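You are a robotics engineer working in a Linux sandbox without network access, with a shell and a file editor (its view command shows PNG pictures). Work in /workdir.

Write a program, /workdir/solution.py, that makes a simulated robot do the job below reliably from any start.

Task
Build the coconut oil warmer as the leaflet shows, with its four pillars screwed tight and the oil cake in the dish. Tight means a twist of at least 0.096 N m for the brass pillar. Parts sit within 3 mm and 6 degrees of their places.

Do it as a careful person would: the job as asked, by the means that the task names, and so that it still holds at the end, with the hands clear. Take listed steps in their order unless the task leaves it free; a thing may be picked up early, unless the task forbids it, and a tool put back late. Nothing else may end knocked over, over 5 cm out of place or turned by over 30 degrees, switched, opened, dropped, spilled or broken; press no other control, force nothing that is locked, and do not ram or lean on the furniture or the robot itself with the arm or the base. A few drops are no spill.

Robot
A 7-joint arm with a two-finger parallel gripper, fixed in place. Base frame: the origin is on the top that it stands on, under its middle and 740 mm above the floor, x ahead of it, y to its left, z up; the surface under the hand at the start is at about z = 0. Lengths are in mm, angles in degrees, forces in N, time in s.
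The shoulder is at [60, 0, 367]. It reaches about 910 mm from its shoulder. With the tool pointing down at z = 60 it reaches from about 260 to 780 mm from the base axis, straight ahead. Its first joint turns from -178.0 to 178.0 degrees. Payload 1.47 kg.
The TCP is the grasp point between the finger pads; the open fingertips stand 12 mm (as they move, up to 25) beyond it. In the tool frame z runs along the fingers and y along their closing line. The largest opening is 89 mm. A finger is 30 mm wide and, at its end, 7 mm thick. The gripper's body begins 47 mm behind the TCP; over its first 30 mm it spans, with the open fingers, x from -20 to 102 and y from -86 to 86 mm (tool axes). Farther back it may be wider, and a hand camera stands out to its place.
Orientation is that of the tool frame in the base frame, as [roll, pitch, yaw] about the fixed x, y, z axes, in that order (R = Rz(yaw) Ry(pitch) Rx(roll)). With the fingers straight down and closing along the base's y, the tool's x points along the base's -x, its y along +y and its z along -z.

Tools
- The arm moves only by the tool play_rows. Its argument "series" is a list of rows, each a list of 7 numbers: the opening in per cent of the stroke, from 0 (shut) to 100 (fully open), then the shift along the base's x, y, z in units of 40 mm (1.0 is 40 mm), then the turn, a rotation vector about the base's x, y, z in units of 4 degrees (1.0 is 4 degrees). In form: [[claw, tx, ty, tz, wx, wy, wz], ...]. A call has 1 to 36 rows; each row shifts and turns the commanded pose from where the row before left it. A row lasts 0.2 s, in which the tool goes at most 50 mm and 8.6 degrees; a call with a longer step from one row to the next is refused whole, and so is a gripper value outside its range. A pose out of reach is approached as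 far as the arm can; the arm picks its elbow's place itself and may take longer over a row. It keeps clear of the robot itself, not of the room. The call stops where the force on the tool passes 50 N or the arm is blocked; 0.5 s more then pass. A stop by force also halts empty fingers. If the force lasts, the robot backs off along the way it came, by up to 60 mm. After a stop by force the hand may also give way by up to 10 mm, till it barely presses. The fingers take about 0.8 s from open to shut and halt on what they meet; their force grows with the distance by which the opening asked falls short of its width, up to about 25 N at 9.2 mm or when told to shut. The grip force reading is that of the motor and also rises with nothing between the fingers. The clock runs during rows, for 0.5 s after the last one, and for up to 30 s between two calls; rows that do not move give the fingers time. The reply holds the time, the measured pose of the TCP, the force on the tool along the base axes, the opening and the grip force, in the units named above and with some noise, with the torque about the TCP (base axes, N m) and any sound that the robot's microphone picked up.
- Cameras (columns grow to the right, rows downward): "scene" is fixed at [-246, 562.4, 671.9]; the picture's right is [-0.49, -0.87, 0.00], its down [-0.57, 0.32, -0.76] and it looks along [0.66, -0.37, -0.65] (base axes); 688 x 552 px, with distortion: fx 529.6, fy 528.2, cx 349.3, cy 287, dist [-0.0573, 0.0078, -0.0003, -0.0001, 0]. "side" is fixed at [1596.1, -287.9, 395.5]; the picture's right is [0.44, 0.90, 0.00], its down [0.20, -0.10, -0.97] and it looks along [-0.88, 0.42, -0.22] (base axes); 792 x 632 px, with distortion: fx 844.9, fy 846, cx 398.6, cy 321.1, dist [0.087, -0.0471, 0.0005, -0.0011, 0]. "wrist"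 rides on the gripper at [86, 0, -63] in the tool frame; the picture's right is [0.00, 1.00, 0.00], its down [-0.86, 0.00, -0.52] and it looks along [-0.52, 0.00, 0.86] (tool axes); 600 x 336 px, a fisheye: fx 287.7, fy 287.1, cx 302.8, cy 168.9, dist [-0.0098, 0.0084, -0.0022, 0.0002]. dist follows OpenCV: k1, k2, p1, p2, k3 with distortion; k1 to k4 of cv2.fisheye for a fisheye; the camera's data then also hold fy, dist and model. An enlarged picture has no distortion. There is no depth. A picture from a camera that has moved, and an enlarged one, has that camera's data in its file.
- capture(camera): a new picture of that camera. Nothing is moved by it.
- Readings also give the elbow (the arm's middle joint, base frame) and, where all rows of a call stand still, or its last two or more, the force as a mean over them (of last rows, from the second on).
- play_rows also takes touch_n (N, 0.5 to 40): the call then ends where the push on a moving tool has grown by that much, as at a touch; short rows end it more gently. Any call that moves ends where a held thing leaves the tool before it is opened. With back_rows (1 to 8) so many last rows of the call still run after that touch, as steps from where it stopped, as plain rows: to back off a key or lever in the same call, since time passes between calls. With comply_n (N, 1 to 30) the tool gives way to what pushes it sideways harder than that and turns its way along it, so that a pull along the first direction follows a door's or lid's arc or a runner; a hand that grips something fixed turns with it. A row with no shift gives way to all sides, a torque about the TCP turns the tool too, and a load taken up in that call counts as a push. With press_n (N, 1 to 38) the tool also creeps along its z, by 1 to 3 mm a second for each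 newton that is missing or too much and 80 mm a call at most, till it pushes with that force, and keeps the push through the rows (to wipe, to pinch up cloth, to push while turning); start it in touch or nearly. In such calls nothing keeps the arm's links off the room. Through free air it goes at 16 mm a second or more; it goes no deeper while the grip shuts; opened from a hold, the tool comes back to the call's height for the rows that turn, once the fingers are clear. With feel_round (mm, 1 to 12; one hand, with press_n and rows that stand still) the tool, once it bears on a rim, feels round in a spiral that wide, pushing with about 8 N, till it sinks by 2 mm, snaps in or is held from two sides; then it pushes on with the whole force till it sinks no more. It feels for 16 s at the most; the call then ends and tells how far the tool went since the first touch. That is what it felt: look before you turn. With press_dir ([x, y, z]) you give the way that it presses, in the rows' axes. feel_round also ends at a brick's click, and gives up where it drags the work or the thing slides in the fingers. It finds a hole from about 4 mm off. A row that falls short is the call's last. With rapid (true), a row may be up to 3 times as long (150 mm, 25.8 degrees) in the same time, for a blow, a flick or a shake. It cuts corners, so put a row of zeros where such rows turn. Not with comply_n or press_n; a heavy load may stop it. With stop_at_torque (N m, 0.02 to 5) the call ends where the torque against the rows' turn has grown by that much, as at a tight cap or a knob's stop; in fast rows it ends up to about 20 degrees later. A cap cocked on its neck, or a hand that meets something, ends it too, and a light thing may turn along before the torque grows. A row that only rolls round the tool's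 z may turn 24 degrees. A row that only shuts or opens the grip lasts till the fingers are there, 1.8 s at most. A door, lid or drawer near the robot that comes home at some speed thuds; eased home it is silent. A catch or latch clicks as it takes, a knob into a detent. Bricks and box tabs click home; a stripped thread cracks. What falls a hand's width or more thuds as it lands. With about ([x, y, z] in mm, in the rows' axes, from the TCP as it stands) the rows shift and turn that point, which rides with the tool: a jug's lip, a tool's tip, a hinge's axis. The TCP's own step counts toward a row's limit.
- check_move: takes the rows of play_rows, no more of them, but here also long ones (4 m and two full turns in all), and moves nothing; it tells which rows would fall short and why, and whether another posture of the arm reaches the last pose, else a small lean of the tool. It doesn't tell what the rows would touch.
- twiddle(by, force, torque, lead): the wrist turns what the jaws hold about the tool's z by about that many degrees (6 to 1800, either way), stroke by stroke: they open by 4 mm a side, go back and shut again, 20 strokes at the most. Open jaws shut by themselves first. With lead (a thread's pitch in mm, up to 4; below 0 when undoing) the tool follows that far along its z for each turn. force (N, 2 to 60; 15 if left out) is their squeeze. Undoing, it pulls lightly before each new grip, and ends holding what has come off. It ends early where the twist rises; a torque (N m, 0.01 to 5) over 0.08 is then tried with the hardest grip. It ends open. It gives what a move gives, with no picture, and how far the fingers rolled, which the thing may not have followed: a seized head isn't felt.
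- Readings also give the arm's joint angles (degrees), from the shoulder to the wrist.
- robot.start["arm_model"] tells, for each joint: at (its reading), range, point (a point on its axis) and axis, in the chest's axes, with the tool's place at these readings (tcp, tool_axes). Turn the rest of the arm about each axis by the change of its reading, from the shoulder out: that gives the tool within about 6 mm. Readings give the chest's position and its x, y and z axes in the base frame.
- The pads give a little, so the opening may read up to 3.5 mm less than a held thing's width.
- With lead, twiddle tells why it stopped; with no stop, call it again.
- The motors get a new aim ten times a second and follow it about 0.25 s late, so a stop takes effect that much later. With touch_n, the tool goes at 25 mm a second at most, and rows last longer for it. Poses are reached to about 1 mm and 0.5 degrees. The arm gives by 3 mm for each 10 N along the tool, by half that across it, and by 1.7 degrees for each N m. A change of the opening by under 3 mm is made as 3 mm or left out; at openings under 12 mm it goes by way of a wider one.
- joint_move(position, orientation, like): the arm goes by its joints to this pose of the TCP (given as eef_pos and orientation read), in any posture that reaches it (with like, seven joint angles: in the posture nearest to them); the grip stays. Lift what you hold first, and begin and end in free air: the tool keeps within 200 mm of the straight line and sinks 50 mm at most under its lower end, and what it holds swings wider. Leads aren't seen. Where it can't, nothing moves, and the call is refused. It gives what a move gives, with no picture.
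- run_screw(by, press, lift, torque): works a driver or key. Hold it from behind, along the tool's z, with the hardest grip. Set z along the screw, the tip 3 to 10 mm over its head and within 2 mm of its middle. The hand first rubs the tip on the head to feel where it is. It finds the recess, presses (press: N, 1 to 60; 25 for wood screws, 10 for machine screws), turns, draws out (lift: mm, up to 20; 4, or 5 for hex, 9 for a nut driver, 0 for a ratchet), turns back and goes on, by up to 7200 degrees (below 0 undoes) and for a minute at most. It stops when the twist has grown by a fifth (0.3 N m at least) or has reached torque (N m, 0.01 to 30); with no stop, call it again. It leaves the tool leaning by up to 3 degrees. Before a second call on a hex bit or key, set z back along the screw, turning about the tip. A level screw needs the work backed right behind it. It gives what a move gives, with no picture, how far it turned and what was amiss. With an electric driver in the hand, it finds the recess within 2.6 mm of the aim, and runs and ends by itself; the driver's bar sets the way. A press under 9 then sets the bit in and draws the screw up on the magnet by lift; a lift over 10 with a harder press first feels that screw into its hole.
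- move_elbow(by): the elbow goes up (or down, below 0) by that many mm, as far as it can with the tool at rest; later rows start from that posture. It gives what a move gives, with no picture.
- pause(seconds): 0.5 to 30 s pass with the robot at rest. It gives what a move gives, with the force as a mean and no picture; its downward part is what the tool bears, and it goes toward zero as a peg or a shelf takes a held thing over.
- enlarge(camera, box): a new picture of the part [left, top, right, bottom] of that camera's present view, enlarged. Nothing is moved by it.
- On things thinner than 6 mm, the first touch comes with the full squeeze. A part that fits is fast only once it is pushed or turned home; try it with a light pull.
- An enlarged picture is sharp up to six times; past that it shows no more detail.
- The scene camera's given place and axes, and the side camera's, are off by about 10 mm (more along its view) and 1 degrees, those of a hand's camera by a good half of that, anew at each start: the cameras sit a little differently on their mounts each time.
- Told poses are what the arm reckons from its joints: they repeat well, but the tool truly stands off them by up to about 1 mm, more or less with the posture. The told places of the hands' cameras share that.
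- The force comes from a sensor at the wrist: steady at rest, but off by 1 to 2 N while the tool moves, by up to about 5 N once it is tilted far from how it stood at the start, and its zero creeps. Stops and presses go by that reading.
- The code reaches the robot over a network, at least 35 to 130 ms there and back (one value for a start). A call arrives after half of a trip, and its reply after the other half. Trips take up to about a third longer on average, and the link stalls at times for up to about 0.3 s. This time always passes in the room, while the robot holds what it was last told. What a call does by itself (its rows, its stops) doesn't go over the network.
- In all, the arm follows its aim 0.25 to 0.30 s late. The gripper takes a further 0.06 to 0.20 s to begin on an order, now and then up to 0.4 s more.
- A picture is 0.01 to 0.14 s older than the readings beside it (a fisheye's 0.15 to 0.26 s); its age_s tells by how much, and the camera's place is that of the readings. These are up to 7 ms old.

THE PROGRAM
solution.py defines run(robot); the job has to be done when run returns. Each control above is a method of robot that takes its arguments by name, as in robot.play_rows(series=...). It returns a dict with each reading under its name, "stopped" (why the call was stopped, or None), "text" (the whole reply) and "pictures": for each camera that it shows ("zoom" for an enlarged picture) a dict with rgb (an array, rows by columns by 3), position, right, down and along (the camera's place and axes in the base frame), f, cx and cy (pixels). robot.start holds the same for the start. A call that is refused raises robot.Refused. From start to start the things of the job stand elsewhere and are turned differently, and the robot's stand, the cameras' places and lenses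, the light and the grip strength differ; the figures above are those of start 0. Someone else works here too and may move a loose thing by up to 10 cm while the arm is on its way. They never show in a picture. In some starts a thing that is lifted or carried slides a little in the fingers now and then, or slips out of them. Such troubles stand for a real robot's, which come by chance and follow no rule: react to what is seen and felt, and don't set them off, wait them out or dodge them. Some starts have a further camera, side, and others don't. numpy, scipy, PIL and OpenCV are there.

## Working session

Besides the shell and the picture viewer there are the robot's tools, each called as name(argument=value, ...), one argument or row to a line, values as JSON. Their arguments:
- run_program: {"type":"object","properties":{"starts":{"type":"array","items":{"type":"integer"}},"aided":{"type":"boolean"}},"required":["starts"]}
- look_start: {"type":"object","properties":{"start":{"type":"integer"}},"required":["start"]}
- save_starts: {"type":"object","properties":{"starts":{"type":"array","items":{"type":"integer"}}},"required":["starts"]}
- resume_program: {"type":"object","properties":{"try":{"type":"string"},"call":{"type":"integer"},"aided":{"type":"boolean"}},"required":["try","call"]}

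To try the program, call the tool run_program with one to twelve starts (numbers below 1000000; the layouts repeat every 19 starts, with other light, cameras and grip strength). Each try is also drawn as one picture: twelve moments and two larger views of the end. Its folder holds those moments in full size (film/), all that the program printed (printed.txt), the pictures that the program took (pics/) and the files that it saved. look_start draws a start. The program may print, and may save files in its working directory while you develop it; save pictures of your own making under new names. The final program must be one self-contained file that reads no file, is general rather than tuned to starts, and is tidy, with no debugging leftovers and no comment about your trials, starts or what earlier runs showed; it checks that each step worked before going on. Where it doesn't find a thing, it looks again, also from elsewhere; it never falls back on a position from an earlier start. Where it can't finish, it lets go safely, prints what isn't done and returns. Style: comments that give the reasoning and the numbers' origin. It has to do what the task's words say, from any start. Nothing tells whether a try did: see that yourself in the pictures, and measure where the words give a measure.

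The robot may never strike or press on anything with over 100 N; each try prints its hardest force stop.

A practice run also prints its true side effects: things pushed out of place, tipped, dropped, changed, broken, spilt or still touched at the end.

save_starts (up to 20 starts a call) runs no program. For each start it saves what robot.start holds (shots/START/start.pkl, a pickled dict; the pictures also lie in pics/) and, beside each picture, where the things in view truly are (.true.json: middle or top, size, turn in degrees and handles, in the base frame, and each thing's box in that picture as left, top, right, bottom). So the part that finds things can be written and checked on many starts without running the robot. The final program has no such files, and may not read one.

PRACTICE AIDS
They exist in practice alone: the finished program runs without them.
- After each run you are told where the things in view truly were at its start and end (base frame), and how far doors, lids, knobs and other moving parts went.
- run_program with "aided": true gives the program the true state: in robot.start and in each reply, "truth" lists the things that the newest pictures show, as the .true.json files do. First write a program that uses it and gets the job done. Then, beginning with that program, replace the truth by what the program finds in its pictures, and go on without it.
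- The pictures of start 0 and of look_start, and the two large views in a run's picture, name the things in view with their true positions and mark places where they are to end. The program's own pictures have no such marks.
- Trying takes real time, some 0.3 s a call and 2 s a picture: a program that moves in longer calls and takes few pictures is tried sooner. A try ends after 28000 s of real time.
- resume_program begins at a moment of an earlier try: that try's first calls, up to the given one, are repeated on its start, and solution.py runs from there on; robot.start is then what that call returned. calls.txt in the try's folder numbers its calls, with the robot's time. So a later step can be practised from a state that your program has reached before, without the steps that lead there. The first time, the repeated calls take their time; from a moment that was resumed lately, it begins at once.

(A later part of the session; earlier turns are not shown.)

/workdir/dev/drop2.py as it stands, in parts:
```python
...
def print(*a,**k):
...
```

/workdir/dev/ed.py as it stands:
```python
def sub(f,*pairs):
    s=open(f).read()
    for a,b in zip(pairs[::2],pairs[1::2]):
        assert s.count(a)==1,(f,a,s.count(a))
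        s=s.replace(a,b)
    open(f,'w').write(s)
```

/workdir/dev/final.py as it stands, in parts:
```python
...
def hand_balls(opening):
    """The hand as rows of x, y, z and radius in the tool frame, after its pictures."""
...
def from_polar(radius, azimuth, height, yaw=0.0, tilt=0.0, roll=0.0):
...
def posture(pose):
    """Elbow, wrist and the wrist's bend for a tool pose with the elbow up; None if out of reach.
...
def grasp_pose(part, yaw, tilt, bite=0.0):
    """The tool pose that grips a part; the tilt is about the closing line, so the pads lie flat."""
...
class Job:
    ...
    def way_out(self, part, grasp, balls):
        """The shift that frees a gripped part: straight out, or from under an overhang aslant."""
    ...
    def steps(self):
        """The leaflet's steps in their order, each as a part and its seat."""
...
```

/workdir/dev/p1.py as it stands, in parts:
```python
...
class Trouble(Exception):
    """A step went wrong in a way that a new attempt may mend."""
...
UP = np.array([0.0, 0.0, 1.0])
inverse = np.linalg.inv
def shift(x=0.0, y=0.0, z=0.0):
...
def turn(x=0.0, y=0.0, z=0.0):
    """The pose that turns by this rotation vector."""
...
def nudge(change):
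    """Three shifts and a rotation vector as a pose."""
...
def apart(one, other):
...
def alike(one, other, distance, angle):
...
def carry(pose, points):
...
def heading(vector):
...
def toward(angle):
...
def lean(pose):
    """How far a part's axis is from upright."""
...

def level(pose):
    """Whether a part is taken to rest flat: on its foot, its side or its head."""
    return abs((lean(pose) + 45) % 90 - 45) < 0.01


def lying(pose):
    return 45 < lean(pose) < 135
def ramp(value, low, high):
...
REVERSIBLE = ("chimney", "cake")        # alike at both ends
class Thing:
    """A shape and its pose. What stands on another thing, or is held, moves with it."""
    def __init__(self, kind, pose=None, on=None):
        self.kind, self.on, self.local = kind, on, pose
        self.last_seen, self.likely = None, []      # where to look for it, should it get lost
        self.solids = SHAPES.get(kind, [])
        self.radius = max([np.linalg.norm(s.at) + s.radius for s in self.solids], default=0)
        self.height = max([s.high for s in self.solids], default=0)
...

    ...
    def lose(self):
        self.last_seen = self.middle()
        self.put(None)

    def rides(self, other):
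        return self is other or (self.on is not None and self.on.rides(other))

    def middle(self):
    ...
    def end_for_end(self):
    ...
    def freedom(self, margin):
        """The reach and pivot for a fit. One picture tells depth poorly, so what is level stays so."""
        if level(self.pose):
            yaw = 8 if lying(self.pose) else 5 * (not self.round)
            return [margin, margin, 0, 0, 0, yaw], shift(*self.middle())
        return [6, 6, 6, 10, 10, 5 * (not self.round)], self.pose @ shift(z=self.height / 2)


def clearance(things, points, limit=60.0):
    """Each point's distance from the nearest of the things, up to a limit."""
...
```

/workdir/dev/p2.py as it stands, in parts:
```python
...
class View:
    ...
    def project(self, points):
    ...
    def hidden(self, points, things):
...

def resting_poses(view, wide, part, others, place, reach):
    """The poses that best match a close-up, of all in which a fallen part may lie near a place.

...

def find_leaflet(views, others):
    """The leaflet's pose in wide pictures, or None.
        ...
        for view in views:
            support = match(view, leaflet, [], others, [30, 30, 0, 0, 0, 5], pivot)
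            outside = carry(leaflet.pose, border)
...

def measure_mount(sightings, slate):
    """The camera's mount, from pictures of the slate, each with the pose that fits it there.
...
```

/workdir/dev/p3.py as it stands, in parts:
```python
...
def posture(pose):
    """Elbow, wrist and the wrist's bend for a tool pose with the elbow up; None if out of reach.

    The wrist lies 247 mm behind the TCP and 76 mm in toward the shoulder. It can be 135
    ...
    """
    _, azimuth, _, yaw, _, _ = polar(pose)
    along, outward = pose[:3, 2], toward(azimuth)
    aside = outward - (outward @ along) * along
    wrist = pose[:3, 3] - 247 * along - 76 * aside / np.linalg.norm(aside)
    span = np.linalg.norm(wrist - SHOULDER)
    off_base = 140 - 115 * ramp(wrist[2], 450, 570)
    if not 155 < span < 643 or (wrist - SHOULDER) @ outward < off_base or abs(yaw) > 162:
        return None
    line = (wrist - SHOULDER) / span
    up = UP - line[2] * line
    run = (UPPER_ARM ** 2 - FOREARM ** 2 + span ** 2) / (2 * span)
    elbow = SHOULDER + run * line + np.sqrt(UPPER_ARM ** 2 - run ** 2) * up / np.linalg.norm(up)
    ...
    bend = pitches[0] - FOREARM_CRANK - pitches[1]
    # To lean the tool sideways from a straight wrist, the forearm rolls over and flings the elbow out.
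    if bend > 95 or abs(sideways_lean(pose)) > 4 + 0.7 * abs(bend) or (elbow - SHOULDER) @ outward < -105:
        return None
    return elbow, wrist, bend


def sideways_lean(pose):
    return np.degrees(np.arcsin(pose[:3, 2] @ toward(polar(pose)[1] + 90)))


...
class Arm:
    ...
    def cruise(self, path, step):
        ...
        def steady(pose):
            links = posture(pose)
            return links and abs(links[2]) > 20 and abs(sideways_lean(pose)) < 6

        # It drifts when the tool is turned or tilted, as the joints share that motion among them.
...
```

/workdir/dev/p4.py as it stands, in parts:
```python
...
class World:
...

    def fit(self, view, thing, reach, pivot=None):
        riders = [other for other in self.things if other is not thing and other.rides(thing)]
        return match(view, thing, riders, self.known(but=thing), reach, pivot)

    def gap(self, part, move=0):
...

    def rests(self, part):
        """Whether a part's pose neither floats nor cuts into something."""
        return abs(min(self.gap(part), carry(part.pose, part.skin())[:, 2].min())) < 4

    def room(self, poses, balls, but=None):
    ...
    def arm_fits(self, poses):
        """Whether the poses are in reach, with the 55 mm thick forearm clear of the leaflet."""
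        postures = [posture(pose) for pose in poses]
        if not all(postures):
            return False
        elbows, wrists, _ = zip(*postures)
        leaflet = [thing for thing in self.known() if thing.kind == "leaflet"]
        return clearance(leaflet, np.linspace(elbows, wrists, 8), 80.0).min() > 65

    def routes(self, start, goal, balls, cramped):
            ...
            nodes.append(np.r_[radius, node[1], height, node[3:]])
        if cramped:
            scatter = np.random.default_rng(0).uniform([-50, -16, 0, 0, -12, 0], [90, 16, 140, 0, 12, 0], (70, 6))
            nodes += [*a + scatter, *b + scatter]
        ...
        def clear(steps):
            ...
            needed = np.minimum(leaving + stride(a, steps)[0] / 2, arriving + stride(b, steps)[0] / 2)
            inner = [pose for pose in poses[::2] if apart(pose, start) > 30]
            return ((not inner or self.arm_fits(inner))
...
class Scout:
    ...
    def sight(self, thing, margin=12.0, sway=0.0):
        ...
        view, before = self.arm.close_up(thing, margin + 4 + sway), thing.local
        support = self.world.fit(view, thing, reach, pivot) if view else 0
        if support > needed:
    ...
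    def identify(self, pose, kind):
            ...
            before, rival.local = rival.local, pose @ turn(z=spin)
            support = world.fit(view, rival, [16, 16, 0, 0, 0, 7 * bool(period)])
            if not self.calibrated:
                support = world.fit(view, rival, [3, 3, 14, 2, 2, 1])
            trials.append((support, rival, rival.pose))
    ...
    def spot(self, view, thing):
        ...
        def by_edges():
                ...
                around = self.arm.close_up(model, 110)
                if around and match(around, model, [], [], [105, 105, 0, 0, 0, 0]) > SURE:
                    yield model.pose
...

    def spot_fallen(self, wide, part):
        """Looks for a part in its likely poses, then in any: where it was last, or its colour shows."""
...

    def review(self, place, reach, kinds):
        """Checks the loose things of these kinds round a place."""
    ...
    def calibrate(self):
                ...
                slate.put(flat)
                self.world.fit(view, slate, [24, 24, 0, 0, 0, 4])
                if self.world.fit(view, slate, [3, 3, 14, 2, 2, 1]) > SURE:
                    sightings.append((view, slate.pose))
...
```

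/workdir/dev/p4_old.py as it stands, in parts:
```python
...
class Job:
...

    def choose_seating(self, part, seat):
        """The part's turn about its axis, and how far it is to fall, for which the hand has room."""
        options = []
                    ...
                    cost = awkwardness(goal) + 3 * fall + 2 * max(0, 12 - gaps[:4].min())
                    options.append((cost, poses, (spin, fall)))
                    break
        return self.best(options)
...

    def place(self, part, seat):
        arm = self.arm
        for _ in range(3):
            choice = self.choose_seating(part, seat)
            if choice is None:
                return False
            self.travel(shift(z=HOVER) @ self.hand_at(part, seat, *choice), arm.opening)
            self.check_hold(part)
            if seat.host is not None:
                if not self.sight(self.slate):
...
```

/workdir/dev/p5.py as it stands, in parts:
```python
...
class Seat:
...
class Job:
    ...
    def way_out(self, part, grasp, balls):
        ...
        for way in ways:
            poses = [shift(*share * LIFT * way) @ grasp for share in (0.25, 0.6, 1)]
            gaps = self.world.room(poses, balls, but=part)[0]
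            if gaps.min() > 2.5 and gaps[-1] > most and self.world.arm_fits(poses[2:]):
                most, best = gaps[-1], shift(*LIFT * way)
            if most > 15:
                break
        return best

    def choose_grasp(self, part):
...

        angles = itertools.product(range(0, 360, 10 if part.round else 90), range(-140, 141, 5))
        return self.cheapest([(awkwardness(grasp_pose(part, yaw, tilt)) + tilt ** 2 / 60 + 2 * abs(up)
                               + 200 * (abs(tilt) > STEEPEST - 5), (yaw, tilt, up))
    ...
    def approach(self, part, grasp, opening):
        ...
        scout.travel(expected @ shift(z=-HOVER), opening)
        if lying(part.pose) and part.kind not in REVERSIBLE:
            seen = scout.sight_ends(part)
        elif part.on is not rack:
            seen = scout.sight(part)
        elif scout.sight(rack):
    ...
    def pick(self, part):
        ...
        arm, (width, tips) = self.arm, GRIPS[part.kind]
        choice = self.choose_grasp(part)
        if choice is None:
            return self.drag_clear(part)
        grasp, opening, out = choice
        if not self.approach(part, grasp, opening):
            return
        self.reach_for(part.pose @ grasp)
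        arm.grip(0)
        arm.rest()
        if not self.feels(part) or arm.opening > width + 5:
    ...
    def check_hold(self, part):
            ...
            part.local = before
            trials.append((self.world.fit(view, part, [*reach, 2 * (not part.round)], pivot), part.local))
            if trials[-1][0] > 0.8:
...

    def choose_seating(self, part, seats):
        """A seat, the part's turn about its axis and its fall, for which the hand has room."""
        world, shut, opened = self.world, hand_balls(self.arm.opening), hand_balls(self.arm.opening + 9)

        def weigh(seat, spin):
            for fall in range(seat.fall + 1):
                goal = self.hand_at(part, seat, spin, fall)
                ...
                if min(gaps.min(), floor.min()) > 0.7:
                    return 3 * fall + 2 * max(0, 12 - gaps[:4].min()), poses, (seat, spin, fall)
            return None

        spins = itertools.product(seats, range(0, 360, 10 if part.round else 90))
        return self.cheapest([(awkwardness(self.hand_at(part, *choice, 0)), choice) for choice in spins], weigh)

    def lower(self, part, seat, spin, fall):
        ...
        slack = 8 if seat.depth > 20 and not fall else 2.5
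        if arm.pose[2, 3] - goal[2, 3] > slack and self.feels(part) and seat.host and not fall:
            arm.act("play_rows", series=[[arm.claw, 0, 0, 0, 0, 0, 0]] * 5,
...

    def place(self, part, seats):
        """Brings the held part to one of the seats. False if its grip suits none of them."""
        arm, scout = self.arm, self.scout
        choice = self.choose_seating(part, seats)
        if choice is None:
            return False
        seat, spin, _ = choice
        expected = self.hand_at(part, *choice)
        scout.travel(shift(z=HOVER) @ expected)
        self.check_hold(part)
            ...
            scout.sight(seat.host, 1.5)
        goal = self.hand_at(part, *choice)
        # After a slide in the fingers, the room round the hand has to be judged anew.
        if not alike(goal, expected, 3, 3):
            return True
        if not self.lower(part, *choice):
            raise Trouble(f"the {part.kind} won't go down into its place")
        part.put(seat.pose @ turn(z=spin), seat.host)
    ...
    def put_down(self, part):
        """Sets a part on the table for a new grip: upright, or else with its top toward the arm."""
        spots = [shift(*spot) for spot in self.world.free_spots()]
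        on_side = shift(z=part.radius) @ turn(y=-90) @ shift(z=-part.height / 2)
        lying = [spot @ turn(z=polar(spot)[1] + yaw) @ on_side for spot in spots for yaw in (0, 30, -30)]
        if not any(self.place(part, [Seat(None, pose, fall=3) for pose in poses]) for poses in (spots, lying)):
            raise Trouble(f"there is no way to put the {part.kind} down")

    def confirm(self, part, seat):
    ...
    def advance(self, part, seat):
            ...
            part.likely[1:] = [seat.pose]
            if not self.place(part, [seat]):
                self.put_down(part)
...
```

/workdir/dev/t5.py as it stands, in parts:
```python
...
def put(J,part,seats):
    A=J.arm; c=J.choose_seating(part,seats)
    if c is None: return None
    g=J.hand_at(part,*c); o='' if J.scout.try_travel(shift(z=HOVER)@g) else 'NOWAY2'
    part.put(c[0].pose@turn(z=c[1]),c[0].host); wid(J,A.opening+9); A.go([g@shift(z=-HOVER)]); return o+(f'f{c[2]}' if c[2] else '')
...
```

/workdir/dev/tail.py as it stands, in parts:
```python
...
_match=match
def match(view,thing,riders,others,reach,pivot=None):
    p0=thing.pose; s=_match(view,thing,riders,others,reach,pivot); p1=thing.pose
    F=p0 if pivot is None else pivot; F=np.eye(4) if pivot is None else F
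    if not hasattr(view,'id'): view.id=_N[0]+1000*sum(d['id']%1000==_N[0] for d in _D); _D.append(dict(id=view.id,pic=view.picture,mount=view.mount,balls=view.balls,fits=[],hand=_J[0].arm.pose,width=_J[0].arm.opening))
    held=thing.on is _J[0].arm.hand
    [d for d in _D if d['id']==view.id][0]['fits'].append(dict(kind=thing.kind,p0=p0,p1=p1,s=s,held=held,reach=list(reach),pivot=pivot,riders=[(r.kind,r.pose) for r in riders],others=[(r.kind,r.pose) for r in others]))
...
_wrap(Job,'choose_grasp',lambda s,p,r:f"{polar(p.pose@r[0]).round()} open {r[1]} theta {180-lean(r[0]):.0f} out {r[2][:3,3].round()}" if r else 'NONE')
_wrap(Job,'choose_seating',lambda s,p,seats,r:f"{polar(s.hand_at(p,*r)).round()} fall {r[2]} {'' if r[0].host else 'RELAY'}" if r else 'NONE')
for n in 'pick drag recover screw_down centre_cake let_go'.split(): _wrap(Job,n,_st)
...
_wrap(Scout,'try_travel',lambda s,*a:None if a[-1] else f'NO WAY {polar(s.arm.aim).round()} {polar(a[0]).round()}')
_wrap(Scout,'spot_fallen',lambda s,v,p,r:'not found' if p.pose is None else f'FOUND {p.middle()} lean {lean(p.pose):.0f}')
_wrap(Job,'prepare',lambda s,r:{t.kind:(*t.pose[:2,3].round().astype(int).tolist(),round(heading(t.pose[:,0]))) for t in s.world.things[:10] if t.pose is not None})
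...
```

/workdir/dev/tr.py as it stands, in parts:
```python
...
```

```bash
cd /workdir/dev; mkdir -p bak026; cp p?.py tail.py bak026/; cat > e5.py <<'EOF'
from ed import sub
# ---------------- A
sub('p3.py',
'''    _, azimuth, _, yaw, _, _ = polar(pose)
    along, outward = pose[:3, 2], toward(azimuth)
    aside = outward - (outward @ along) * along
    wrist = pose[:3, 3] - 247 * along - 76 * aside / np.linalg.norm(aside)
    span = np.linalg.norm(wrist - SHOULDER)
    off_base = 140 - 115 * ramp(wrist[2], 450, 570)
    if not 155 < span < 643 or (wrist - SHOULDER) @ outward < off_base or abs(yaw) > 162:
        return None
    line = (wrist - SHOULDER) / span
''','''    _, azimuth, _, yaw, _, _ = polar(pose)
    along, outward = pose[:3, 2], toward(azimuth)
    aside = outward - (outward @ along) * along
    wrist = pose[:3, 3] - 247 * along - 76 * aside / np.linalg.norm(aside)
    span = np.linalg.norm(wrist - SHOULDER)
    off_base = 140 - 115 * ramp(wrist[2], 450, 570)
    if not 155 < span < 643 or (wrist - SHOULDER) @ outward < off_base or abs(yaw) > 162:
        return None
    line = (wrist - SHOULDER) / span
    outward, across = toward(heading(line)), toward(heading(line) + 90)
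''',
'''    # To lean the tool sideways from a straight wrist, the forearm rolls over and flings the elbow out.
    if bend > 95 or abs(sideways_lean(pose)) > 4 + 0.7 * abs(bend) or (elbow - SHOULDER) @ outward < -105:
        return None
    return elbow, wrist, bend


def sideways_lean(pose):
    return np.degrees(np.arcsin(pose[:3, 2] @ toward(polar(pose)[1] + 90)))
''','''    if bend > 95 or (elbow - SHOULDER) @ outward < -105:
        return None
    # The forearm rolls to lean the tool sideways, and the last joint has to make up for that.
    # With the wrist nearly straight or bent out, it would roll over and fling the elbow aside.
    side = np.degrees(np.arcsin(along @ across))
    if abs(side) > 3:
        roll = heading([abs(bend), side * np.sign(bend)])
        if np.hypot(bend, side) < 16 or abs(roll) > (70 if bend > 0 else 35) or abs(yaw + 1.3 * roll) > 163:
            return None
    return elbow, wrist, bend, side
''',
'''    """Elbow, wrist and the wrist's bend for a tool pose with the elbow up; None if out of reach.
''','''    """Elbow, wrist and the wrist's bend, in and sideways, with the elbow up; None if out of reach.
''',
'''            return links and abs(links[2]) > 20 and abs(sideways_lean(pose)) < 6
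''','''            return links and abs(links[2]) > 20 and abs(links[3]) < 6
''')
sub('p4.py',
'''        """Whether the poses are in reach, with the 55 mm thick forearm clear of the leaflet."""
''','''        """Whether the poses are in reach, with the forearm, of 55 mm radius, clear of things."""
''',
'''        elbows, wrists, _ = zip(*postures)
        leaflet = [thing for thing in self.known() if thing.kind == "leaflet"]
        return clearance(leaflet, np.linspace(elbows, wrists, 8), 80.0).min() > 65
''','''        elbows, wrists, _, _ = zip(*postures)
        return clearance(self.known(but=self.hand), np.linspace(elbows, wrists, 8), 66.0).min() > 65
''',
'''        if cramped:
            scatter''','''        # A tilted tool may have to be righted, or brought into the arm's plane, before it turns.
        for end, rise, kept in itertools.product((a, b), (48, 120, 192), ((1, 0, 0), (0, 1, 0), (0, 0, 0))):
            if np.hypot(*end[4:]) > 15:
                nodes += [np.r_[radius, end[1], end[2] + rise, end[3:] * kept] for radius in (end[0], 480)]
        if cramped:
            scatter''')

# ---------------- B
sub('p1.py',
'''def level(pose):
    """Whether a part is taken to rest flat: on its foot, its side or its head."""
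    return abs((lean(pose) + 45) % 90 - 45) < 0.01


''','''def level(pose):
    """Whether a part is taken to rest flat: on its foot, its side or its head."""
    return abs((lean(pose) + 45) % 90 - 45) < 0.01


''',
'''        self.last_seen, self.likely = None, []      # where to look for it, should it get lost
''','''        self.last_seen, self.likely = None, []      # where to look for it, should it get lost
        self.fallen = False                         # then it may lie in any attitude
''',
'''        self.last_seen = self.middle()
        self.put(None)
''','''        self.last_seen = self.middle()
        self.fallen |= self.on is not None
        self.put(None)
''',
'''        """The reach and pivot for a fit. One picture tells depth poorly, so what is level stays so."""
        if level(self.pose):
            yaw = 8 if lying(self.pose) else 5 * (not self.round)
            return [margin, margin, 0, 0, 0, yaw], shift(*self.middle())
        return [6, 6, 6, 10, 10, 5 * (not self.round)], self.pose @ shift(z=self.height / 2)
''','''        """The reach and pivot for a fit that keeps its height, which one picture tells poorly."""
        yaw = 8 if 20 < lean(self.pose) < 160 else 5 * (not self.round)
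        return [margin, margin, 0, 0, 0, yaw], shift(*self.middle())
''')
s=open('p2.py').read()
a=s.index('def resting_poses'); b=s.index('def find_leaflet')
s=s[:a]+'''def resting_poses(views, wides, part, others, place, reach):
    """The poses that best match some close-ups, of all in which a fallen part may lie near a place.

    At each spot and in each attitude the part is let down on what is known to be there.
    Colours are read in the wide pictures, which show enough table to judge them by.
    """
    pitch = 2.5
    span = reach + np.hypot(part.radius, part.height / 2) + pitch
    run = np.arange(-span, span + pitch, pitch)
    levels = np.arange(170.0)
    columns = np.stack(np.meshgrid(place[0] + run, place[1] + run, levels, indexing="ij"), -1)
    ground = ((clearance(others, columns, 1.0) < 0.8) * levels).max(2)
    offsets = np.array(list(itertools.product(np.arange(-reach, reach + 1, 4.0), repeat=2)))

    # Edges of what is known speak neither for nor against a pose.
    charts = []
    for view in views:
        scale, distances = view.scale(place), view.edge_distances().copy()
        explained = np.zeros(distances.shape[1:], np.uint8)
        for pixel in view.project(view.outline(others, [])[0]):
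            cv2.circle(explained, np.round(pixel).astype(int), int(2.5 * scale), 1, -1)
        distances[:, explained > 0] = np.maximum(distances[:, explained > 0], 2.4 * scale)
        charts.append((4 * scale, distances))

    leans = (0, 15, 30, 50, 72, 90, 108, 130, 155, 180) if part.round else (0, 10, 20, 32)
    headings = 36 if part.round else 24
    attitudes = [turn(z=yaw) @ turn(y=angle) @ turn(z=spin) for angle in leans
                 for yaw in np.linspace(0, 360, int(headings * np.sin(np.radians(angle))) + 1, False)
                 for spin in ([0] if part.round else range(0, 90, 8))]
    skin, trials = part.skin() - [0, 0, part.height / 2], []
    # The spots are 4 mm apart, so a part may overlap a wall a little without lying on top of it.
    spokes = skin[:, :2] / np.linalg.norm(skin[:, :2], axis=1, keepdims=True)
    inset = skin - 3 * np.column_stack([spokes, 2 * skin[:, 2] / part.height])
    for attitude in attitudes:
        turned = carry(attitude, skin)
        cells = np.round((offsets[:, None] + carry(attitude, inset)[:, :2] + span) / pitch).astype(int)
        props = ground[cells[..., 0], cells[..., 1]] - turned[:, 2]
        middles = np.column_stack([place[:2] + offsets, props.max(1)])
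        # To stay as it is, it needs a prop on either side of its middle.
        ahead = turned @ toward(heading(attitude[:, 2])) > 0
        costs = np.abs(props[:, ahead].max(1) - props[:, ~ahead].max(1)) / 50
        centre, body = np.median(middles, 0), middles[:, None] + 0.7 * turned[::len(turned) // 30 + 1]
        model = Thing(part.kind, shift(*centre) @ attitude @ shift(z=-part.height / 2))
        for view, wide, chart in zip(views, wides, charts):
            points, tangents = (array[::len(array) // 60 + 1] for array in view.outline([model], []))
            placed = points + (middles - centre)[:, None]
            misfit = view.misfit(points, tangents, placed, *chart) if len(points) else 1
            costs += (misfit - 0.25 * wide.share(colour_of(part), body).mean(1)) / len(views)
        trials.append((costs.min(), shift(*middles[costs.argmin()] - centre) @ model.pose))
    poses = []
    for _, pose in sorted(trials, key=lambda trial: trial[0]):
        if all(apart(pose, other) > 15 or pose[:3, 2] @ other[:3, 2] < 0.93 for other in poses):
            poses.append(pose)
    return poses[:6]


'''+s[b:]
a=s.index('def match('); b=s.index('def measure_mount')
s=s[:a]+'''def match(views, thing, riders, others, reach, pivot=None):
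    """Moves a thing, with what rides on it, till its edges lie on those in some pictures.

    `reach` is how far it may be off: three shifts and three turns, in the axes of `pivot`
    (its own pose if none is given). Returns the share of its edge points that are borne out.
    """
    reach, start = np.array(reach, float), thing.pose
    pivot = start if pivot is None else pivot
    scale = np.mean([view.scale(thing.middle()) for view in views])

    def motion(change):
        return pivot @ nudge(change) @ inverse(pivot)

    def outlines():
        pieces = [(view, *view.outline([thing] + riders, others)) for view in views]
        return [piece for piece in pieces if len(piece[1]) >= 15]

    # First a grid of poses is tried, as fine as some thousands of them allow.
    pieces = [(view, *(array[::len(array) // 120 + 1] for array in arrays)) for view, *arrays in outlines()]
    if not pieces:
        return 0.0
    lever = np.radians(np.linalg.norm(pieces[0][1] - pivot[:3, 3], axis=1).mean())
    travel, pitch = reach * [1, 1, 1, lever, lever, lever], 1.0
    while np.prod(2 * np.round(travel / pitch) + 1) > 12000 / len(pieces):
        pitch *= 1.1
    counts = np.round(travel / pitch).astype(int)
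    axes = [np.arange(-n, n + 1) * far / max(n, 1) for n, far in zip(counts, reach)]
    shifts = np.array(list(itertools.product(*axes[:3])))
    cap, trials = 1.5 * pitch * scale, []
    for angles in itertools.product(*axes[3:]):
        turned, costs = motion([0, 0, 0, *angles]), 0
        for view, points, tangents in pieces:
            placed = carry(turned, points) + (shifts @ pivot[:3, :3].T)[:, None]
            costs += view.misfit(points, tangents, placed, cap, view.edge_distances())
        trials.append((costs.min(), [*shifts[costs.argmin()], *angles]))
    change, free = np.array(min(trials)[1]), reach > 0

    # Then the best of them is refined by least squares, in ever narrower windows.
    tolerance = max(1.3, 0.45 * scale)
    for window in (max(cap, 3 * tolerance), 2 * tolerance, 1.3 * tolerance):
        thing.put(motion(change) @ start, thing.on)
        pieces, edges = outlines(), []
        if not pieces:
            return 0.0
        for view, points, tangents in pieces:
            found, pixels, normals = view.snap(points, tangents, window)
            edges.append((view, carry(inverse(motion(change)), points[found]), pixels, normals))

        def misses(values):
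            change[free] = values
            moved = motion(change)
            return np.concatenate([((view.project(carry(moved, anchors)) - pixels) * normals).sum(1)
                                   for view, anchors, pixels, normals in edges])

        result = least_squares(lambda values: np.r_[misses(values), 0.3 * values / reach[free]], change[free],
                               bounds=(-2 * reach[free], 2 * reach[free]), loss="cauchy", f_scale=window / 4)
        borne_out = (np.abs(misses(result.x)) < tolerance).sum()
    thing.put(motion(change) @ start, thing.on)
    return float(borne_out / sum(len(points) for _, points, _ in pieces))


'''+s[b:]
s=s.replace('match(view, leaflet,','match([view], leaflet,')
open('p2.py','w').write(s)

s=open('p4.py').read()
a=s.index('    def spot_fallen'); b=s.index('    def review')
s=s[:a]+'''    def examine(self, part, place):
        """Looks from three sides for a fallen part near a place. Returns pairs of support and pose."""
        world, views, wides = self.world, [], []
        span = 50 + np.hypot(part.radius, part.height / 2)
        for lookout in itertools.islice(self.lookouts(place), 3):
            view = self.try_travel(lookout) and self.arm.enlarge(
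                place + list(itertools.product((-span, span), (-span, span), (0, 130))))
            if view:
                if not views:       # in falling it may have pushed the light things there aside
                    self.review(place, span + 20, GRIPS)
                views.append(view)
                wides.append(self.arm.wide_view())
        if len(views) < 2:
            return []
        poses = [pose for pose in part.likely if np.linalg.norm((pose[:3, 3] - place)[:2]) < span]
        poses += resting_poses(views, wides, part, world.known(), place, 44)
        finds = [world.weigh_pose(views, wides, part, pose) for pose in poses]
        # Its outline is much the same either way round.
        part.put(max(finds, key=lambda find: find[0])[1])
        finds.append(world.weigh_pose(views, wides, part, part.end_for_end()))
        part.put(None)
        return finds

    def spot_fallen(self, wide, part, tried):
        """Looks for a part where its colour shows, and round the place where it was last."""
        others = [thing for thing in self.world.known() if thing is not self.slate]
        last, finds = part.last_seen * [1, 1, 0], [(SURE - 0.08, None)]
        places = stray_patches(wide, part, self.slate, others)
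        places.sort(key=lambda place: np.linalg.norm(place - last))
        places.insert(int(any(np.linalg.norm(place - last) < 40 for place in places)), last)
        # On a thing of its own colour it makes no patch.
        for place in places[:4] + [last + 62 * toward(angle) for angle in (0, 180, 90, 270)]:
            if all(np.linalg.norm(place - other) > 25 for other in tried):
                tried.append(place)
                finds += self.examine(part, place)
            if any(support > SURE + 0.05 for support, _ in finds):
                break
        part.put(max(finds, key=lambda find: find[0])[1])
        if part.pose is not None:
            part.last_seen = part.middle()
            if part.kind in REVERSIBLE and lean(part.pose) > 90:
                part.put(part.end_for_end())

    def search(self, things):
        """Finds those of the things that are missing."""
        def missing():
            return [thing for thing in things if thing.local is None]

        tried = {thing: [] for thing in things}
        for lookout in self.lookouts(missing()[0].last_seen) if missing() else ():
            if not self.try_travel(lookout):
                continue
            view = self.arm.wide_view()
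            for thing in missing():
                if thing.kind in LOOKS and not thing.fallen:
                    self.spot(view, thing)
            for thing in missing():
                if thing.kind in GRIPS and thing.last_seen is not None and self.slate.local is not None:
                    self.spot_fallen(view, thing, tried[thing])
            if not missing():
                return
        if missing():
            raise Trouble(f"the {missing()[0].kind} is nowhere to be seen")

'''+s[b:]
open('p4.py','w').write(s)
sub('p4.py',
'''    def fit(self, view, thing, reach, pivot=None):''','''    def fit(self, views, thing, reach, pivot=None):''',
'''        return match(view, thing, riders, self.known(but=thing), reach, pivot)
''','''        return match(views, thing, riders, self.known(but=thing), reach, pivot)
''',
'''    def rests(self, part):
        """Whether a part's pose neither floats nor cuts into something."""
        return abs(min(self.gap(part), carry(part.pose, part.skin())[:, 2].min())) < 4
''','''    def plausible(self, views, wides, part):
        """Whether a part neither floats nor cuts into something, and shows enough of itself.

        A scrap of an outline fits anywhere, and so a third of it must be in sight.
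        """
        skin, others = carry(part.pose, part.skin()), self.known(but=part)
        body = part.middle() + 0.7 * (skin - part.middle())
        colours = np.concatenate([wide.share(colour_of(part), body[None])[0][~wide.hidden(body, others)]
                                  for wide in wides])
        seen, whole = (sum(len(view.outline([part], screens)[0]) for view in views) for screens in (others, []))
        return (abs(min(self.gap(part), skin[:, 2].min())) < 4 and 3 * seen > whole
                and len(colours) > 0 and colours.mean() > -0.3)

    def weigh_pose(self, views, wides, part, pose):
        """Fits a fallen part to several pictures, from a guessed pose. Returns support and pose."""
        part.put(pose)
        trials = []
        for free in (False, True):
            spin = 3 * (not part.round)
            freedom = ([5, 5, 5, 9, 9, spin], part.pose @ shift(z=part.height / 2)) if free else part.freedom(10)
            support = self.fit(views, part, *freedom) * self.plausible(views, wides, part)
            # A freer fit matches more easily, and upside down is the least likely.
            trials.append((support - 0.05 * (not level(part.pose)) - 0.05 * (lean(part.pose) > 135), part.pose))
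        return max(trials, key=lambda trial: trial[0])
''',
'self.world.fit(view, thing, reach, pivot) if view','self.world.fit([view], thing, reach, pivot) if view',
'world.fit(view, rival, [16','world.fit([view], rival, [16',
'world.fit(view, rival, [3','world.fit([view], rival, [3',
'match(around, model','match([around], model',
'self.world.fit(view, slate, [24','self.world.fit([view], slate, [24',
'self.world.fit(view, slate, [3','self.world.fit([view], slate, [3',
)
# ---------------- C D E
sub('p5.py',
'self.world.fit(view, part,','self.world.fit([view], part,',
'''        if lying(part.pose) and part.kind not in REVERSIBLE:
            seen = scout.sight_ends(part)
        elif part.on is not rack:
''','''        if part.on is not rack:
''',
'''for share in (0.25, 0.6, 1)]
            gaps = self.world.room(poses, balls, but=part)[0]
            if gaps.min() > 2.5 and gaps[-1] > most and self.world.arm_fits(poses[2:]):
                most, best = gaps[-1], shift(*LIFT * way)
            if most > 15:
                break
''','''for share in np.linspace(0.2, 1, 6)]
            gaps = self.world.room(poses, balls, but=part)[0]
            if gaps.min() > 2.5 and gaps[-1] > most and self.world.arm_fits(poses[-1:]):
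                most, best = gaps[-1], shift(*LIFT * way)
                if most > 15 or (way is UP and most > gaps[0] - 1):
                    break
''',
'''        choice = self.choose_grasp(part)
        if choice is None:
            return self.drag_clear(part)
''','''        choice = self.choose_grasp(part)
        if choice is None:
            # A pillar that has fallen among the others comes free once these are taken.
            for twin in self.world.things:
                racked = twin.kind == part.kind and twin is not part and twin.on is self.world["rack"]
                if racked and apart(twin.pose, part.pose) < 180 and self.choose_grasp(twin):
                    return part.trade(twin)
            return self.drag_clear(part)
''',
'''        if not self.lower(part, *choice):
            raise''','''        if seat.host is None:
            self.lower_here()
        elif not self.lower(part, *choice):
            raise''',
' and self.feels(part) and seat.host and not fall:',' and self.feels(part) and not fall:',
'''    def choose_seating(self, part, seats):
        """A seat, the part's turn about its axis and its fall, for which the hand has room."""''',
'''    def choose_seating(self, part, seat):
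        """The part's turn about its axis and its fall, with which the hand has room at a seat."""''',
'        def weigh(seat, spin):\n','        def weigh(spin):\n',
'poses, (seat, spin, fall)\n','poses, (spin, fall)\n',
'''        spins = itertools.product(seats, range(0, 360, 10 if part.round else 90))
        return self.cheapest([(awkwardness(self.hand_at(part, *choice, 0)), choice) for choice in spins], weigh)
''','''        spins = range(0, 360, 10 if part.round else 90)
        return self.cheapest([(awkwardness(self.hand_at(part, seat, spin, 0)), [spin]) for spin in spins], weigh)
''',
'''    def place(self, part, seats):
        """Brings the held part to one of the seats. False if its grip suits none of them."""
        arm, scout = self.arm, self.scout
        choice = self.choose_seating(part, seats)
        if choice is None:
            return False
        seat, spin, _ = choice
        expected = self.hand_at(part, *choice)
''','''    def place(self, part, seat):
        """Brings the held part to a seat. False if its grip doesn't suit that."""
        arm, scout = self.arm, self.scout
        choice = self.choose_seating(part, seat)
        if choice is None:
            return False
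        spin, fall = choice
        expected = self.hand_at(part, seat, spin, fall)
''',
'''        goal = self.hand_at(part, *choice)
        # After a slide in the fingers, the room round the hand has to be judged anew.
        if not alike(goal, expected, 3, 3):
''','''        # After a slide in the fingers, the room round the hand has to be judged anew.
        if not alike(self.hand_at(part, seat, spin, fall), expected, 3, 3):
''',
'elif not self.lower(part, *choice):','elif not self.lower(part, seat, spin, fall):',
'''        """Sets a part on the table for a new grip: upright, or else with its top toward the arm."""
        spots = [shift(*spot) for spot in self.world.free_spots()]
        on_side = shift(z=part.radius) @ turn(y=-90) @ shift(z=-part.height / 2)
        lying = [spot @ turn(z=polar(spot)[1] + yaw) @ on_side for spot in spots for yaw in (0, 30, -30)]
        if not any(self.place(part, [Seat(None, pose, fall=3) for pose in poses]) for poses in (spots, lying)):
            raise Trouble(f"there is no way to put the {part.kind} down")
''','''        """Sets a part on the table, upright or else on its side, where it can be gripped better."""
        spots = [shift(*spot) for spot in self.world.free_spots()]
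        on_side = shift(z=part.radius) @ turn(y=-90) @ shift(z=-part.height / 2)
        seats = [Seat(None, spot, fall=5) for spot in spots]
        # With its top toward the arm, the tool can lean far enough over it to stand it up.
        seats += [Seat(None, spot @ turn(z=polar(spot)[1] + yaw) @ on_side, fall=15)
                  for yaw in (0, 20, -20, 180, 100, -100) for spot in spots if part.round]
        for seat in seats:
            regrip = self.choose_seating(part, seat) and self.choose_grasp(Thing(part.kind, seat.pose))
            if regrip and 180 - lean(regrip[0]) < STEEPEST and self.place(part, seat):
                return
        raise Trouble(f"there is no way to put the {part.kind} down")
''',
'if not self.place(part, [seat]):','if not self.place(part, seat):',
)
sub('p1.py','''    def rides(self, other):''','''    def trade(self, twin):
        """Changes roles with a thing of the same kind."""
        self.__dict__, twin.__dict__ = twin.__dict__, self.__dict__

    def rides(self, other):''')
sub('tail.py',
'''def match(view,thing,riders,others,reach,pivot=None):
    p0=thing.pose; s=_match(view,thing,riders,others,reach,pivot); p1=thing.pose
''','''def _reg(view):
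    if not hasattr(view,'id'): view.id=_N[0]+1000*sum(d['id']%1000==_N[0]%1000 for d in _D); _D.append(dict(id=view.id,pic=view.picture,mount=view.mount,balls=view.balls,fits=[],hand=_J[0].arm.pose,width=_J[0].arm.opening))
    return view.id
_X=[]; _rp=resting_poses
def resting_poses(views,wides,part,others,place,reach):
    _X.append(dict(views=[_reg(v) for v in views],wides=[_reg(v) for v in wides],kind=part.kind,likely=list(part.likely),others=[(r.kind,r.pose) for r in others],place=place,t=_J[0].arm.reading['t'])); pickle.dump(_X,open('exam.pkl','wb'))
    return _rp(views,wides,part,others,place,reach)
def match(views,thing,riders,others,reach,pivot=None):
    p0=thing.pose; s=_match(views,thing,riders,others,reach,pivot); p1=thing.pose; view=views[0]
    if len(views)>1: return s
''',
'''    if not hasattr(view,'id'): view.id=_N[0]+1000*sum(d['id']%1000==_N[0] for d in _D); _D.append(dict(id=view.id,pic=view.picture,mount=view.mount,balls=view.balls,fits=[],hand=_J[0].arm.pose,width=_J[0].arm.opening))
    held''','''    _reg(view)
    held''',
'''lambda s,p,seats,r:f"{polar(s.hand_at(p,*r)).round()} fall {r[2]} {'' if r[0].host else 'RELAY'}" if r else 'NONE')''',
'''lambda s,p,seat,r:f"{polar(s.hand_at(p,seat,*r)).round()} fall {r[1]} {'' if seat.host else 'RELAY'}" if r else 'NONE' if seat.host else None)
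_wrap(Scout,'examine',lambda s,p,place,r:f"X{len(_X)-1} {place[:2].round()} "+' '.join(f"{a:.2f}:{carry(P,np.array([0,0,p.height/2])).round()}L{lean(P):.0f}" for a,P in sorted(r,key=lambda f:-f[0])[:3]))''',
'lambda s,v,p,r:','lambda s,v,p,t,r:')
sub('t5.py','c=J.choose_seating(part,seats)','seat=seats[0]; c=J.choose_seating(part,seat)','    g=J.hand_at(part,*c)','    c=(seat,*c); g=J.hand_at(part,*c)')
EOF
python3 e5.py && sh mk.sh && (python3 t5.py 0 2 3 4 5 6 7 8 9 > a.txt & python3 t5.py 10 11 12 13 14 15 16 17 18 20 > b.txt; wait; cat a.txt b.txt)
```

```text
0: pil pil pil pil cup teaf2 chi(t40,y-0) pla dis(t10,y1) cakf19 lid(t20,y0) dip bru 93 12s
2: pil(t5,y-1) pil pil pil cup teaf2 chi pla(t20,y-6) dis(t30,y2) cakf19 lid dip bru 91 12s
3: pil pil pil pil cup teaf2 chi pla(t20,y60) dis cak(t25,y-3)f20 lid(t25,y1) dip bru 99 12s
4: pil(t15,y1)g3n pil(t10,y23) pil pil(t5,y-36) cup teaf2 chi(t10,y0) pla dis cakf19 lid dip bru 93 12s
5: pil(t5,y20) pil pil pil cup tea(t30,y1)f4 chi pla(t25,y5) dis(t25,y2) cakf19 lid dip bru 98 12s
6: pil(t5,y19) pil pil pil cup tea(t15,y4)f4 chi(t35,y-0) pla dis(t25,y-2) cak(t15,y-0)f20 lid(t20,y-2) dip bru 103 12s
7: pil(t15,y-8) pil pil pil(t15,y7)g6 cup teaf2 chi(t10,y-1) pla dis(t25,y-6) cak(t5,y4)f20 lid dip bru 91 11s
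8: pil(t10,y17) pil pil pil(t10,y1) cup tea(t15,y4)f4 chi pla(t20,y29) dis cakf19 lid dip bru 90 11s
9: pil pil pil pil cup teaf2 chi pla(t10,y22) dis cakf19 lid dip bru 90 11s
10: pil(t15,y-20) pil pil pil(t10,y4) cup teaf2 chi(t5,y-2) pla dis cakf19 lid dip bru 99 11s
11: pil(t15,y-17) pil pil pil(t10,y-3) cup teaf2 chi pla(t5,y151) dis cakf19 lid dip bru 98 13s
12: pil(t20,y-12) pil(t5,y47) pil pil(t20,y2) cup teaf2 chi pla dis(t30,y4) cakf19 lid dip bru(t5,y1) 92 12s
13: pil(t5,y-2) pil pil pil cup teaf2 chi pla dis cak(t15,y1)f20 lid dip bru 94 12s
14: pil(t5,y9) pil pil pil cup teaf2 chi pla dis cakf19 lid dip bru 89 11s
15: pil(t15,y8) pil(t5,y47) pil pil(t15,y2) cup teaf2 chi pla dis(t10,y1) cakf19 lid dip bru 91 11s
16: pil(t5,y17) pil pil pil(t5,y2) cup teaf2 chi pla dis(t5,y4) cakf19 lid(t25,y0) dip bru 90 11s
17: pil pil pil pil cup teaf2 chi pla(t25,y-33) dis cak(t20,y-2)f20 lid dip bru 87 9sTraceback (most recent call last):
  File "/workdir/dev/t5.py", line 41, in <module>
    try: o+=take(J,part)
            ~~~~^^^^^^^^
  File "/workdir/dev/t5.py", line 24, in take
    J.approach=lambda *a:True; J.drag=lambda t,m,f:print(f'roll{np.linalg.norm(m):.0f}',end=' '); J.scout.sight=lambda p:1; J.drag_clear(part); c=J.choose_grasp(part)
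                                                                                                                            ~~~~~~~~~~~~^^^^^^
  File "<string>", line 1518, in drag_clear
Trouble: the hand has no way to the dish

During handling of the above exception, another exception occurred:

Traceback (most recent call last):
  File "/workdir/dev/t5.py", line 42, in <module>
    except Trouble: o+=f' NOGRASP r={polar(part.pose)[0]:.0f}'; part.put(seat.pose,seat.host); continue
                                     ~~~~~^^^^^^^^^^^
  File "<string>", line 740, in polar
TypeError: 'NoneType' object is not subscriptable
```

```bash
cd /workdir/dev; cat > t23.py <<'EOF'
from t5 import *
J=setup(18); W=J.world; st=J.steps()
for part,seat in st[:8]: part.put(seat.pose,seat.host)
d=W['dish']; print(d.pose[:3,3],polar(d.pose))
af=W.arm_fits
W.arm_fits=lambda poses: all(posture(p) for p in poses)
c=J.choose_grasp(d); print(c and polar(d.pose@c[0]))
if c:
    g=d.pose@c[0]; e,w,b,s=posture(g); print(e,w,b,s)
    for t in W.known(): print(t.kind,clearance([t],np.linspace(e,w,8),100.).min().round(),end='; ')
for yaw in range(-30,31,10):
  print(yaw,[(t,None if not (p:=posture(from_polar(*polar(d.pose)[:2],45,yaw,t))) else np.array(p[2:])) for t in range(-30,0,5)])
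EOF
python3 t23.py
```

```text
[722. 501.   0.] [ 830.   37.    0. -115.   -0.  180.]
None
-30 [(-30, None), (-25, None), (-20, None), (-15, None), (-10, None), (-5, None)]
-20 [(-30, None), (-25, None), (-20, None), (-15, None), (-10, None), (-5, None)]
-10 [(-30, None), (-25, None), (-20, None), (-15, None), (-10, None), (-5, None)]
0 [(-30, None), (-25, None), (-20, None), (-15, None), (-10, None), (-5, None)]
10 [(-30, None), (-25, None), (-20, None), (-15, None), (-10, None), (-5, None)]
20 [(-30, None), (-25, None), (-20, None), (-15, None), (-10, None), (-5, None)]
30 [(-30, None), (-25, None), (-20, None), (-15, None), (-10, None), (-5, None)]
```

```bash
cd /workdir/dev; cat >> t23.py <<'EOF'
print()
for yaw in (0,10,20):
  print(yaw,[(t,None if not (p:=posture(from_polar(*polar(d.pose)[:2],45,yaw,t))) else np.array(p[2:])) for t in range(30,56,5)])
for yaw in range(0,360,10):
  for t in range(30,56,5):
    g=grasp_pose(d,yaw,t); 
    if posture(g): print(polar(g),posture(g@shift(z=-80)) is not None,W.room([g],hand_balls(74),but=d),J.way_out(d,g,hand_balls(74)) is not None)
EOF
python3 t23.py | tail -22; cp final.py /tmp/new.py; cat bak026/p[1-5].py > final.py; sed -i 's/^c=J.choose_grasp(d).*/c=J.choose_grasp(d); print("CH",c and polar(d.pose@c[0]));c=None/; s/^print()/raise SystemExit/' t23.py; python3 t23.py | grep CH; cp /tmp/new.py final.py; grep -n "" ../runs/*start18/log.txt | grep "choose_grasp dish" | tail -3
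```

```text
[722. 501.   0.] [ 830.   37.    0. -115.   -0.  180.]
None
-30 [(-30, None), (-25, None), (-20, None), (-15, None), (-10, None), (-5, None)]
-20 [(-30, None), (-25, None), (-20, None), (-15, None), (-10, None), (-5, None)]
-10 [(-30, None), (-25, None), (-20, None), (-15, None), (-10, None), (-5, None)]
0 [(-30, None), (-25, None), (-20, None), (-15, None), (-10, None), (-5, None)]
10 [(-30, None), (-25, None), (-20, None), (-15, None), (-10, None), (-5, None)]
20 [(-30, None), (-25, None), (-20, None), (-15, None), (-10, None), (-5, None)]
30 [(-30, None), (-25, None), (-20, None), (-15, None), (-10, None), (-5, None)]

0 [(30, None), (35, None), (40, array([12., -0.])), (45, array([ 3., -0.])), (50, array([-5., -0.])), (55, array([-12.,  -0.]))]
10 [(30, None), (35, None), (40, None), (45, None), (50, None), (55, None)]
20 [(30, None), (35, None), (40, None), (45, array([ 9., 17.])), (50, None), (55, None)]
[823.  37.  44. -25.  45.  -0.] False (array([35.]), array([22.])) True
[824.  37.  45. -15.  40.  -0.] False (array([35.]), array([23.])) True
[819.  37.  42.  -5.  55.  -0.] True (array([35.]), array([21.])) True
[819.  37.  42.   5.  55.  -0.] True (array([32.]), array([21.])) True
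[824.  37.  45.  15.  40.  -0.] False (array([35.]), array([23.])) True
[823.  37.  44.  25.  45.  -0.] False (array([35.]), array([22.])) True
CH [824.  37.  45.   5.  40.  -0.]
../runs/016_start18/log.txt:144: 844.7 #405 choose_grasp dish [825.  37.  45.   3.  35.  -0.] open 74 theta 35 (1s)
../runs/026_start18/log.txt:204: 990.1 #515 choose_grasp dish [825.  37.  45.   3.  35.  -0.] open 74 theta 35 out [ 0.  0. 45.] (1s)
../runs/026_start18/log.txt:220:1025.0 #553 choose_grasp dish [562.  33. 151.  -3.  -0.  -0.] open 74 theta 0 out [ 0.  0. 45.] (1s)
```

```bash
cd /workdir/dev; cat > e6.py <<'EOF'
from ed import sub
sub('p3.py','''        if np.hypot(bend, side) < 16 or abs(roll) > (70 if bend > 0 else 35) or abs(yaw + 1.3 * roll) > 163:
''','''        if abs(roll) > (70 if bend > 0 and np.hypot(bend, side) > 18 else 33) or abs(yaw + 1.3 * roll) > 163:
''')
sub('p4.py','inner = [pose for pose in poses[::2] if apart(pose, start) > 30]','inner = [pose for pose in poses if apart(pose, start) > 30]')
sub('p5.py','''        angles = itertools.product(range(0, 360, 10 if part.round else 90), range(-140, 141, 5))
''','''        yaws = np.arange(0.0, 360, 10 if part.round else 90)
        if part.round and lean(part.pose) < 1:      # one of them is to lie in the arm's plane
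            yaws += polar(part.pose)[1] - heading(part.pose[:, 0])
        angles = itertools.product(yaws, range(-140, 141, 5))
''')
EOF
python3 e6.py && sh mk.sh && (python3 t5.py 0 2 3 4 5 6 7 8 9 > a.txt & python3 t5.py 10 11 12 13 14 15 16 17 18 20 > b.txt; wait; cat a.txt b.txt); cat mc.py
```

```text
0: pil pil pil pil cup teaf2 chi(t40,y-0) pla dis(t10,y-0) cakf19 lid(t20,y0) dip bru 95 12s
2: pil(t5,y0) pil pil pil cup teaf2 chi pla(t20,y-6) dis(t30,y0) cakf19 lid dip bru 91 12s
3: pil pil pil pil cup teaf2 chi pla(t15,y-24) dis cak(t25,y0)f20 lid(t25,y-0) dip bru 96 12s
4: pil(t15,y0)g3n pil(t10,y-160) pil pil(t5,y-30) cup teaf2 chi(t10,y0) pla dis cakf19 lid dip bru 99 13s
5: pil(t5,y20) pil pil pil cup tea(t30,y0)f4 chi pla(t25,y5) dis(t25,y0) cakf19 lid dip bru 98 12s
6: pil(t5,y20) pil pil pil cup tea(t15,y0)f4 chi(t35,y0) pla dis(t25,y0) cak(t15,y-0)f20 lid(t20,y0) dip bru 103 11s
7: pil(t15,y-10) pil pil pil(t15,y10)g4 cup teaf2 chi(t10,y0) pla dis(t25,y0) cak(t5,y0)f20 lid dip bru 91 12s
8: pil(t10,y20) pil pil pil(t10,y-0) cup tea(t15,y0)f4 chi pla(t10,y29) dis cakf19 lid dip bru 90 11s
9: pil pil pil pil cup teaf2 chi pla(t10,y22) dis cakf19 lid dip bru 90 11s
10: pil(t15,y-20) pil pil pil(t10,y0) cup teaf2 chi(t5,y0) pla dis cakf19 lid dip bru 99 12s
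11: pil(t15,y-20) pil pil pil(t10,y0) cup teaf2 chi pla(t5,y151) dis cakf19 lid dip bru 98 13s
12: pil(t20,y-20) pil(t5,y40) pil pil(t20,y0) cup teaf2 chi pla dis(t30,y-0) cakf19 lid dip bru(t5,y0) 93 12s
13: pil(t5,y-0) pil pil pil cup teaf2 chi pla dis cak(t15,y0)f20 lid dip bru 94 12s
14: pil(t5,y0) pil pil pil cup teaf2 chi pla dis cakf19 lid dip bru 88 10s
15: pil(t15,y10) pil(t5,y40) pil pil(t15,y0) cup teaf2 chi pla dis(t10,y0) cakf19 lid dip bru 91 10s
16: pil(t5,y10) pil pil pil(t5,y0) cup teaf2 chi pla dis(t5,y0) cakf19 lid(t25,y0) dip bru 90 11s
17: pil pil pil pil cup teaf2 chi pla(t25,y-33) dis cak(t20,y0)f20 lid dip bru 87 9s
18: pil(t10,y20) pil pil pil(t10,y0) cup teaf2 chi pla dis(t40,y-0) cakf19 lid dip bru 96 11s
from t5 import *
import pickle
def sample(J,part,rng,lying=False):
    W=J.world; p0=part.pose; on=part.on
    for _ in range(200):
        if lying:
            a=rng.uniform(0,1); base=a*p0[:3,3]+(1-a)*W['slate'].pose[:3,3]; m=base*[1,1,0]+rng.uniform(0,130)*toward(rng.uniform(0,360))
            P=shift(*m)@turn(z=rng.uniform(0,360))@shift(z=part.radius)@turn(y=-90)@shift(z=-part.height/2)
            part.put(P); d=P[:3,1]*rng.choice([-1,1])
            gap=lambda:clearance(W.known(but=part),carry(part.pose,part.skin())).min()
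            if gap()<0: continue
            for _ in range(int(rng.uniform(0,250))):   # rolls till it meets something
                if gap()<1: break
                part.put(shift(*d)@part.pose)
            if polar(part.pose)[0]<820: return
        else:
            part.put(shift(*rng.uniform(40,100)*toward(rng.uniform(0,360)))@p0@shift(z=-12*(part.kind=='plate')))
            if clearance(W.known(but=part),carry(part.pose,part.skin())).min()>8: return
    part.put(p0,on)
if __name__=='__main__':
  half=int(sys.argv[1]); lying=sys.argv[2]=='l'; n=int(sys.argv[3]); out=[]; tot=0
  for s in list(S)[half::2]:
    J=setup(s); rng=np.random.default_rng(s); o=f'{s}:'
    for k,(part,seat) in enumerate(J.steps()):
        if part.pose is not None and ((part.kind=='pillar') if lying else part.kind in LOOKS):
            p0,on=part.pose,part.on
            for _ in range(n):
                part.put(p0,on); sample(J,part,rng,lying); tot+=1; P=part.pose
                J.arm.go([J.scout.lookout(*polar(P)[:2])]); wid(J,88)
                if not J.choose_grasp(part):
                    near=min(J.world.known(but=part),key=lambda t:clearance([t],carry(P,part.skin())).min())
                    o+=f" {part.kind}@{part.middle()[:2]}r{polar(P)[0]:.0f}/{near.kind}{clearance([near],carry(P,part.skin())).min():.0f}"; out.append((s,k,P))
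        part.put(seat.pose if part.kind!='pillar' else shift(z=-4)@seat.pose,seat.host)
    print(o,flush=True)
  print(len(out),'of',tot); pickle.dump(out,open(f'mc_{sys.argv[2]}{half}.pkl','wb'))Traceback (most recent call last):
  File "/workdir/dev/t5.py", line 37, in <module>
    J=setup(s); o=f'{s}:'; t0=time.time()
  File "/workdir/dev/t5.py", line 10, in setup
    T={t['name']:t for t in truth(s)}; J=Job(R(start(s))); P=lambda t:shift(*t['centre'][:2])@turn(z=t['yaw']); W=J.world; A=J.arm
                                               ~~~~~^^^
  File "/workdir/dev/tr.py", line 7, in start
    def start(s): return pickle.load(open(f'/workdir/shots/{s}/start.pkl','rb'))
                                     ~~~~^^^^^^^^^^^^^^^^^^^^^^^^^^^^^^^^^^^^^^
FileNotFoundError: [Errno 2] No such file or directory: '/workdir/shots/20/start.pkl'
```

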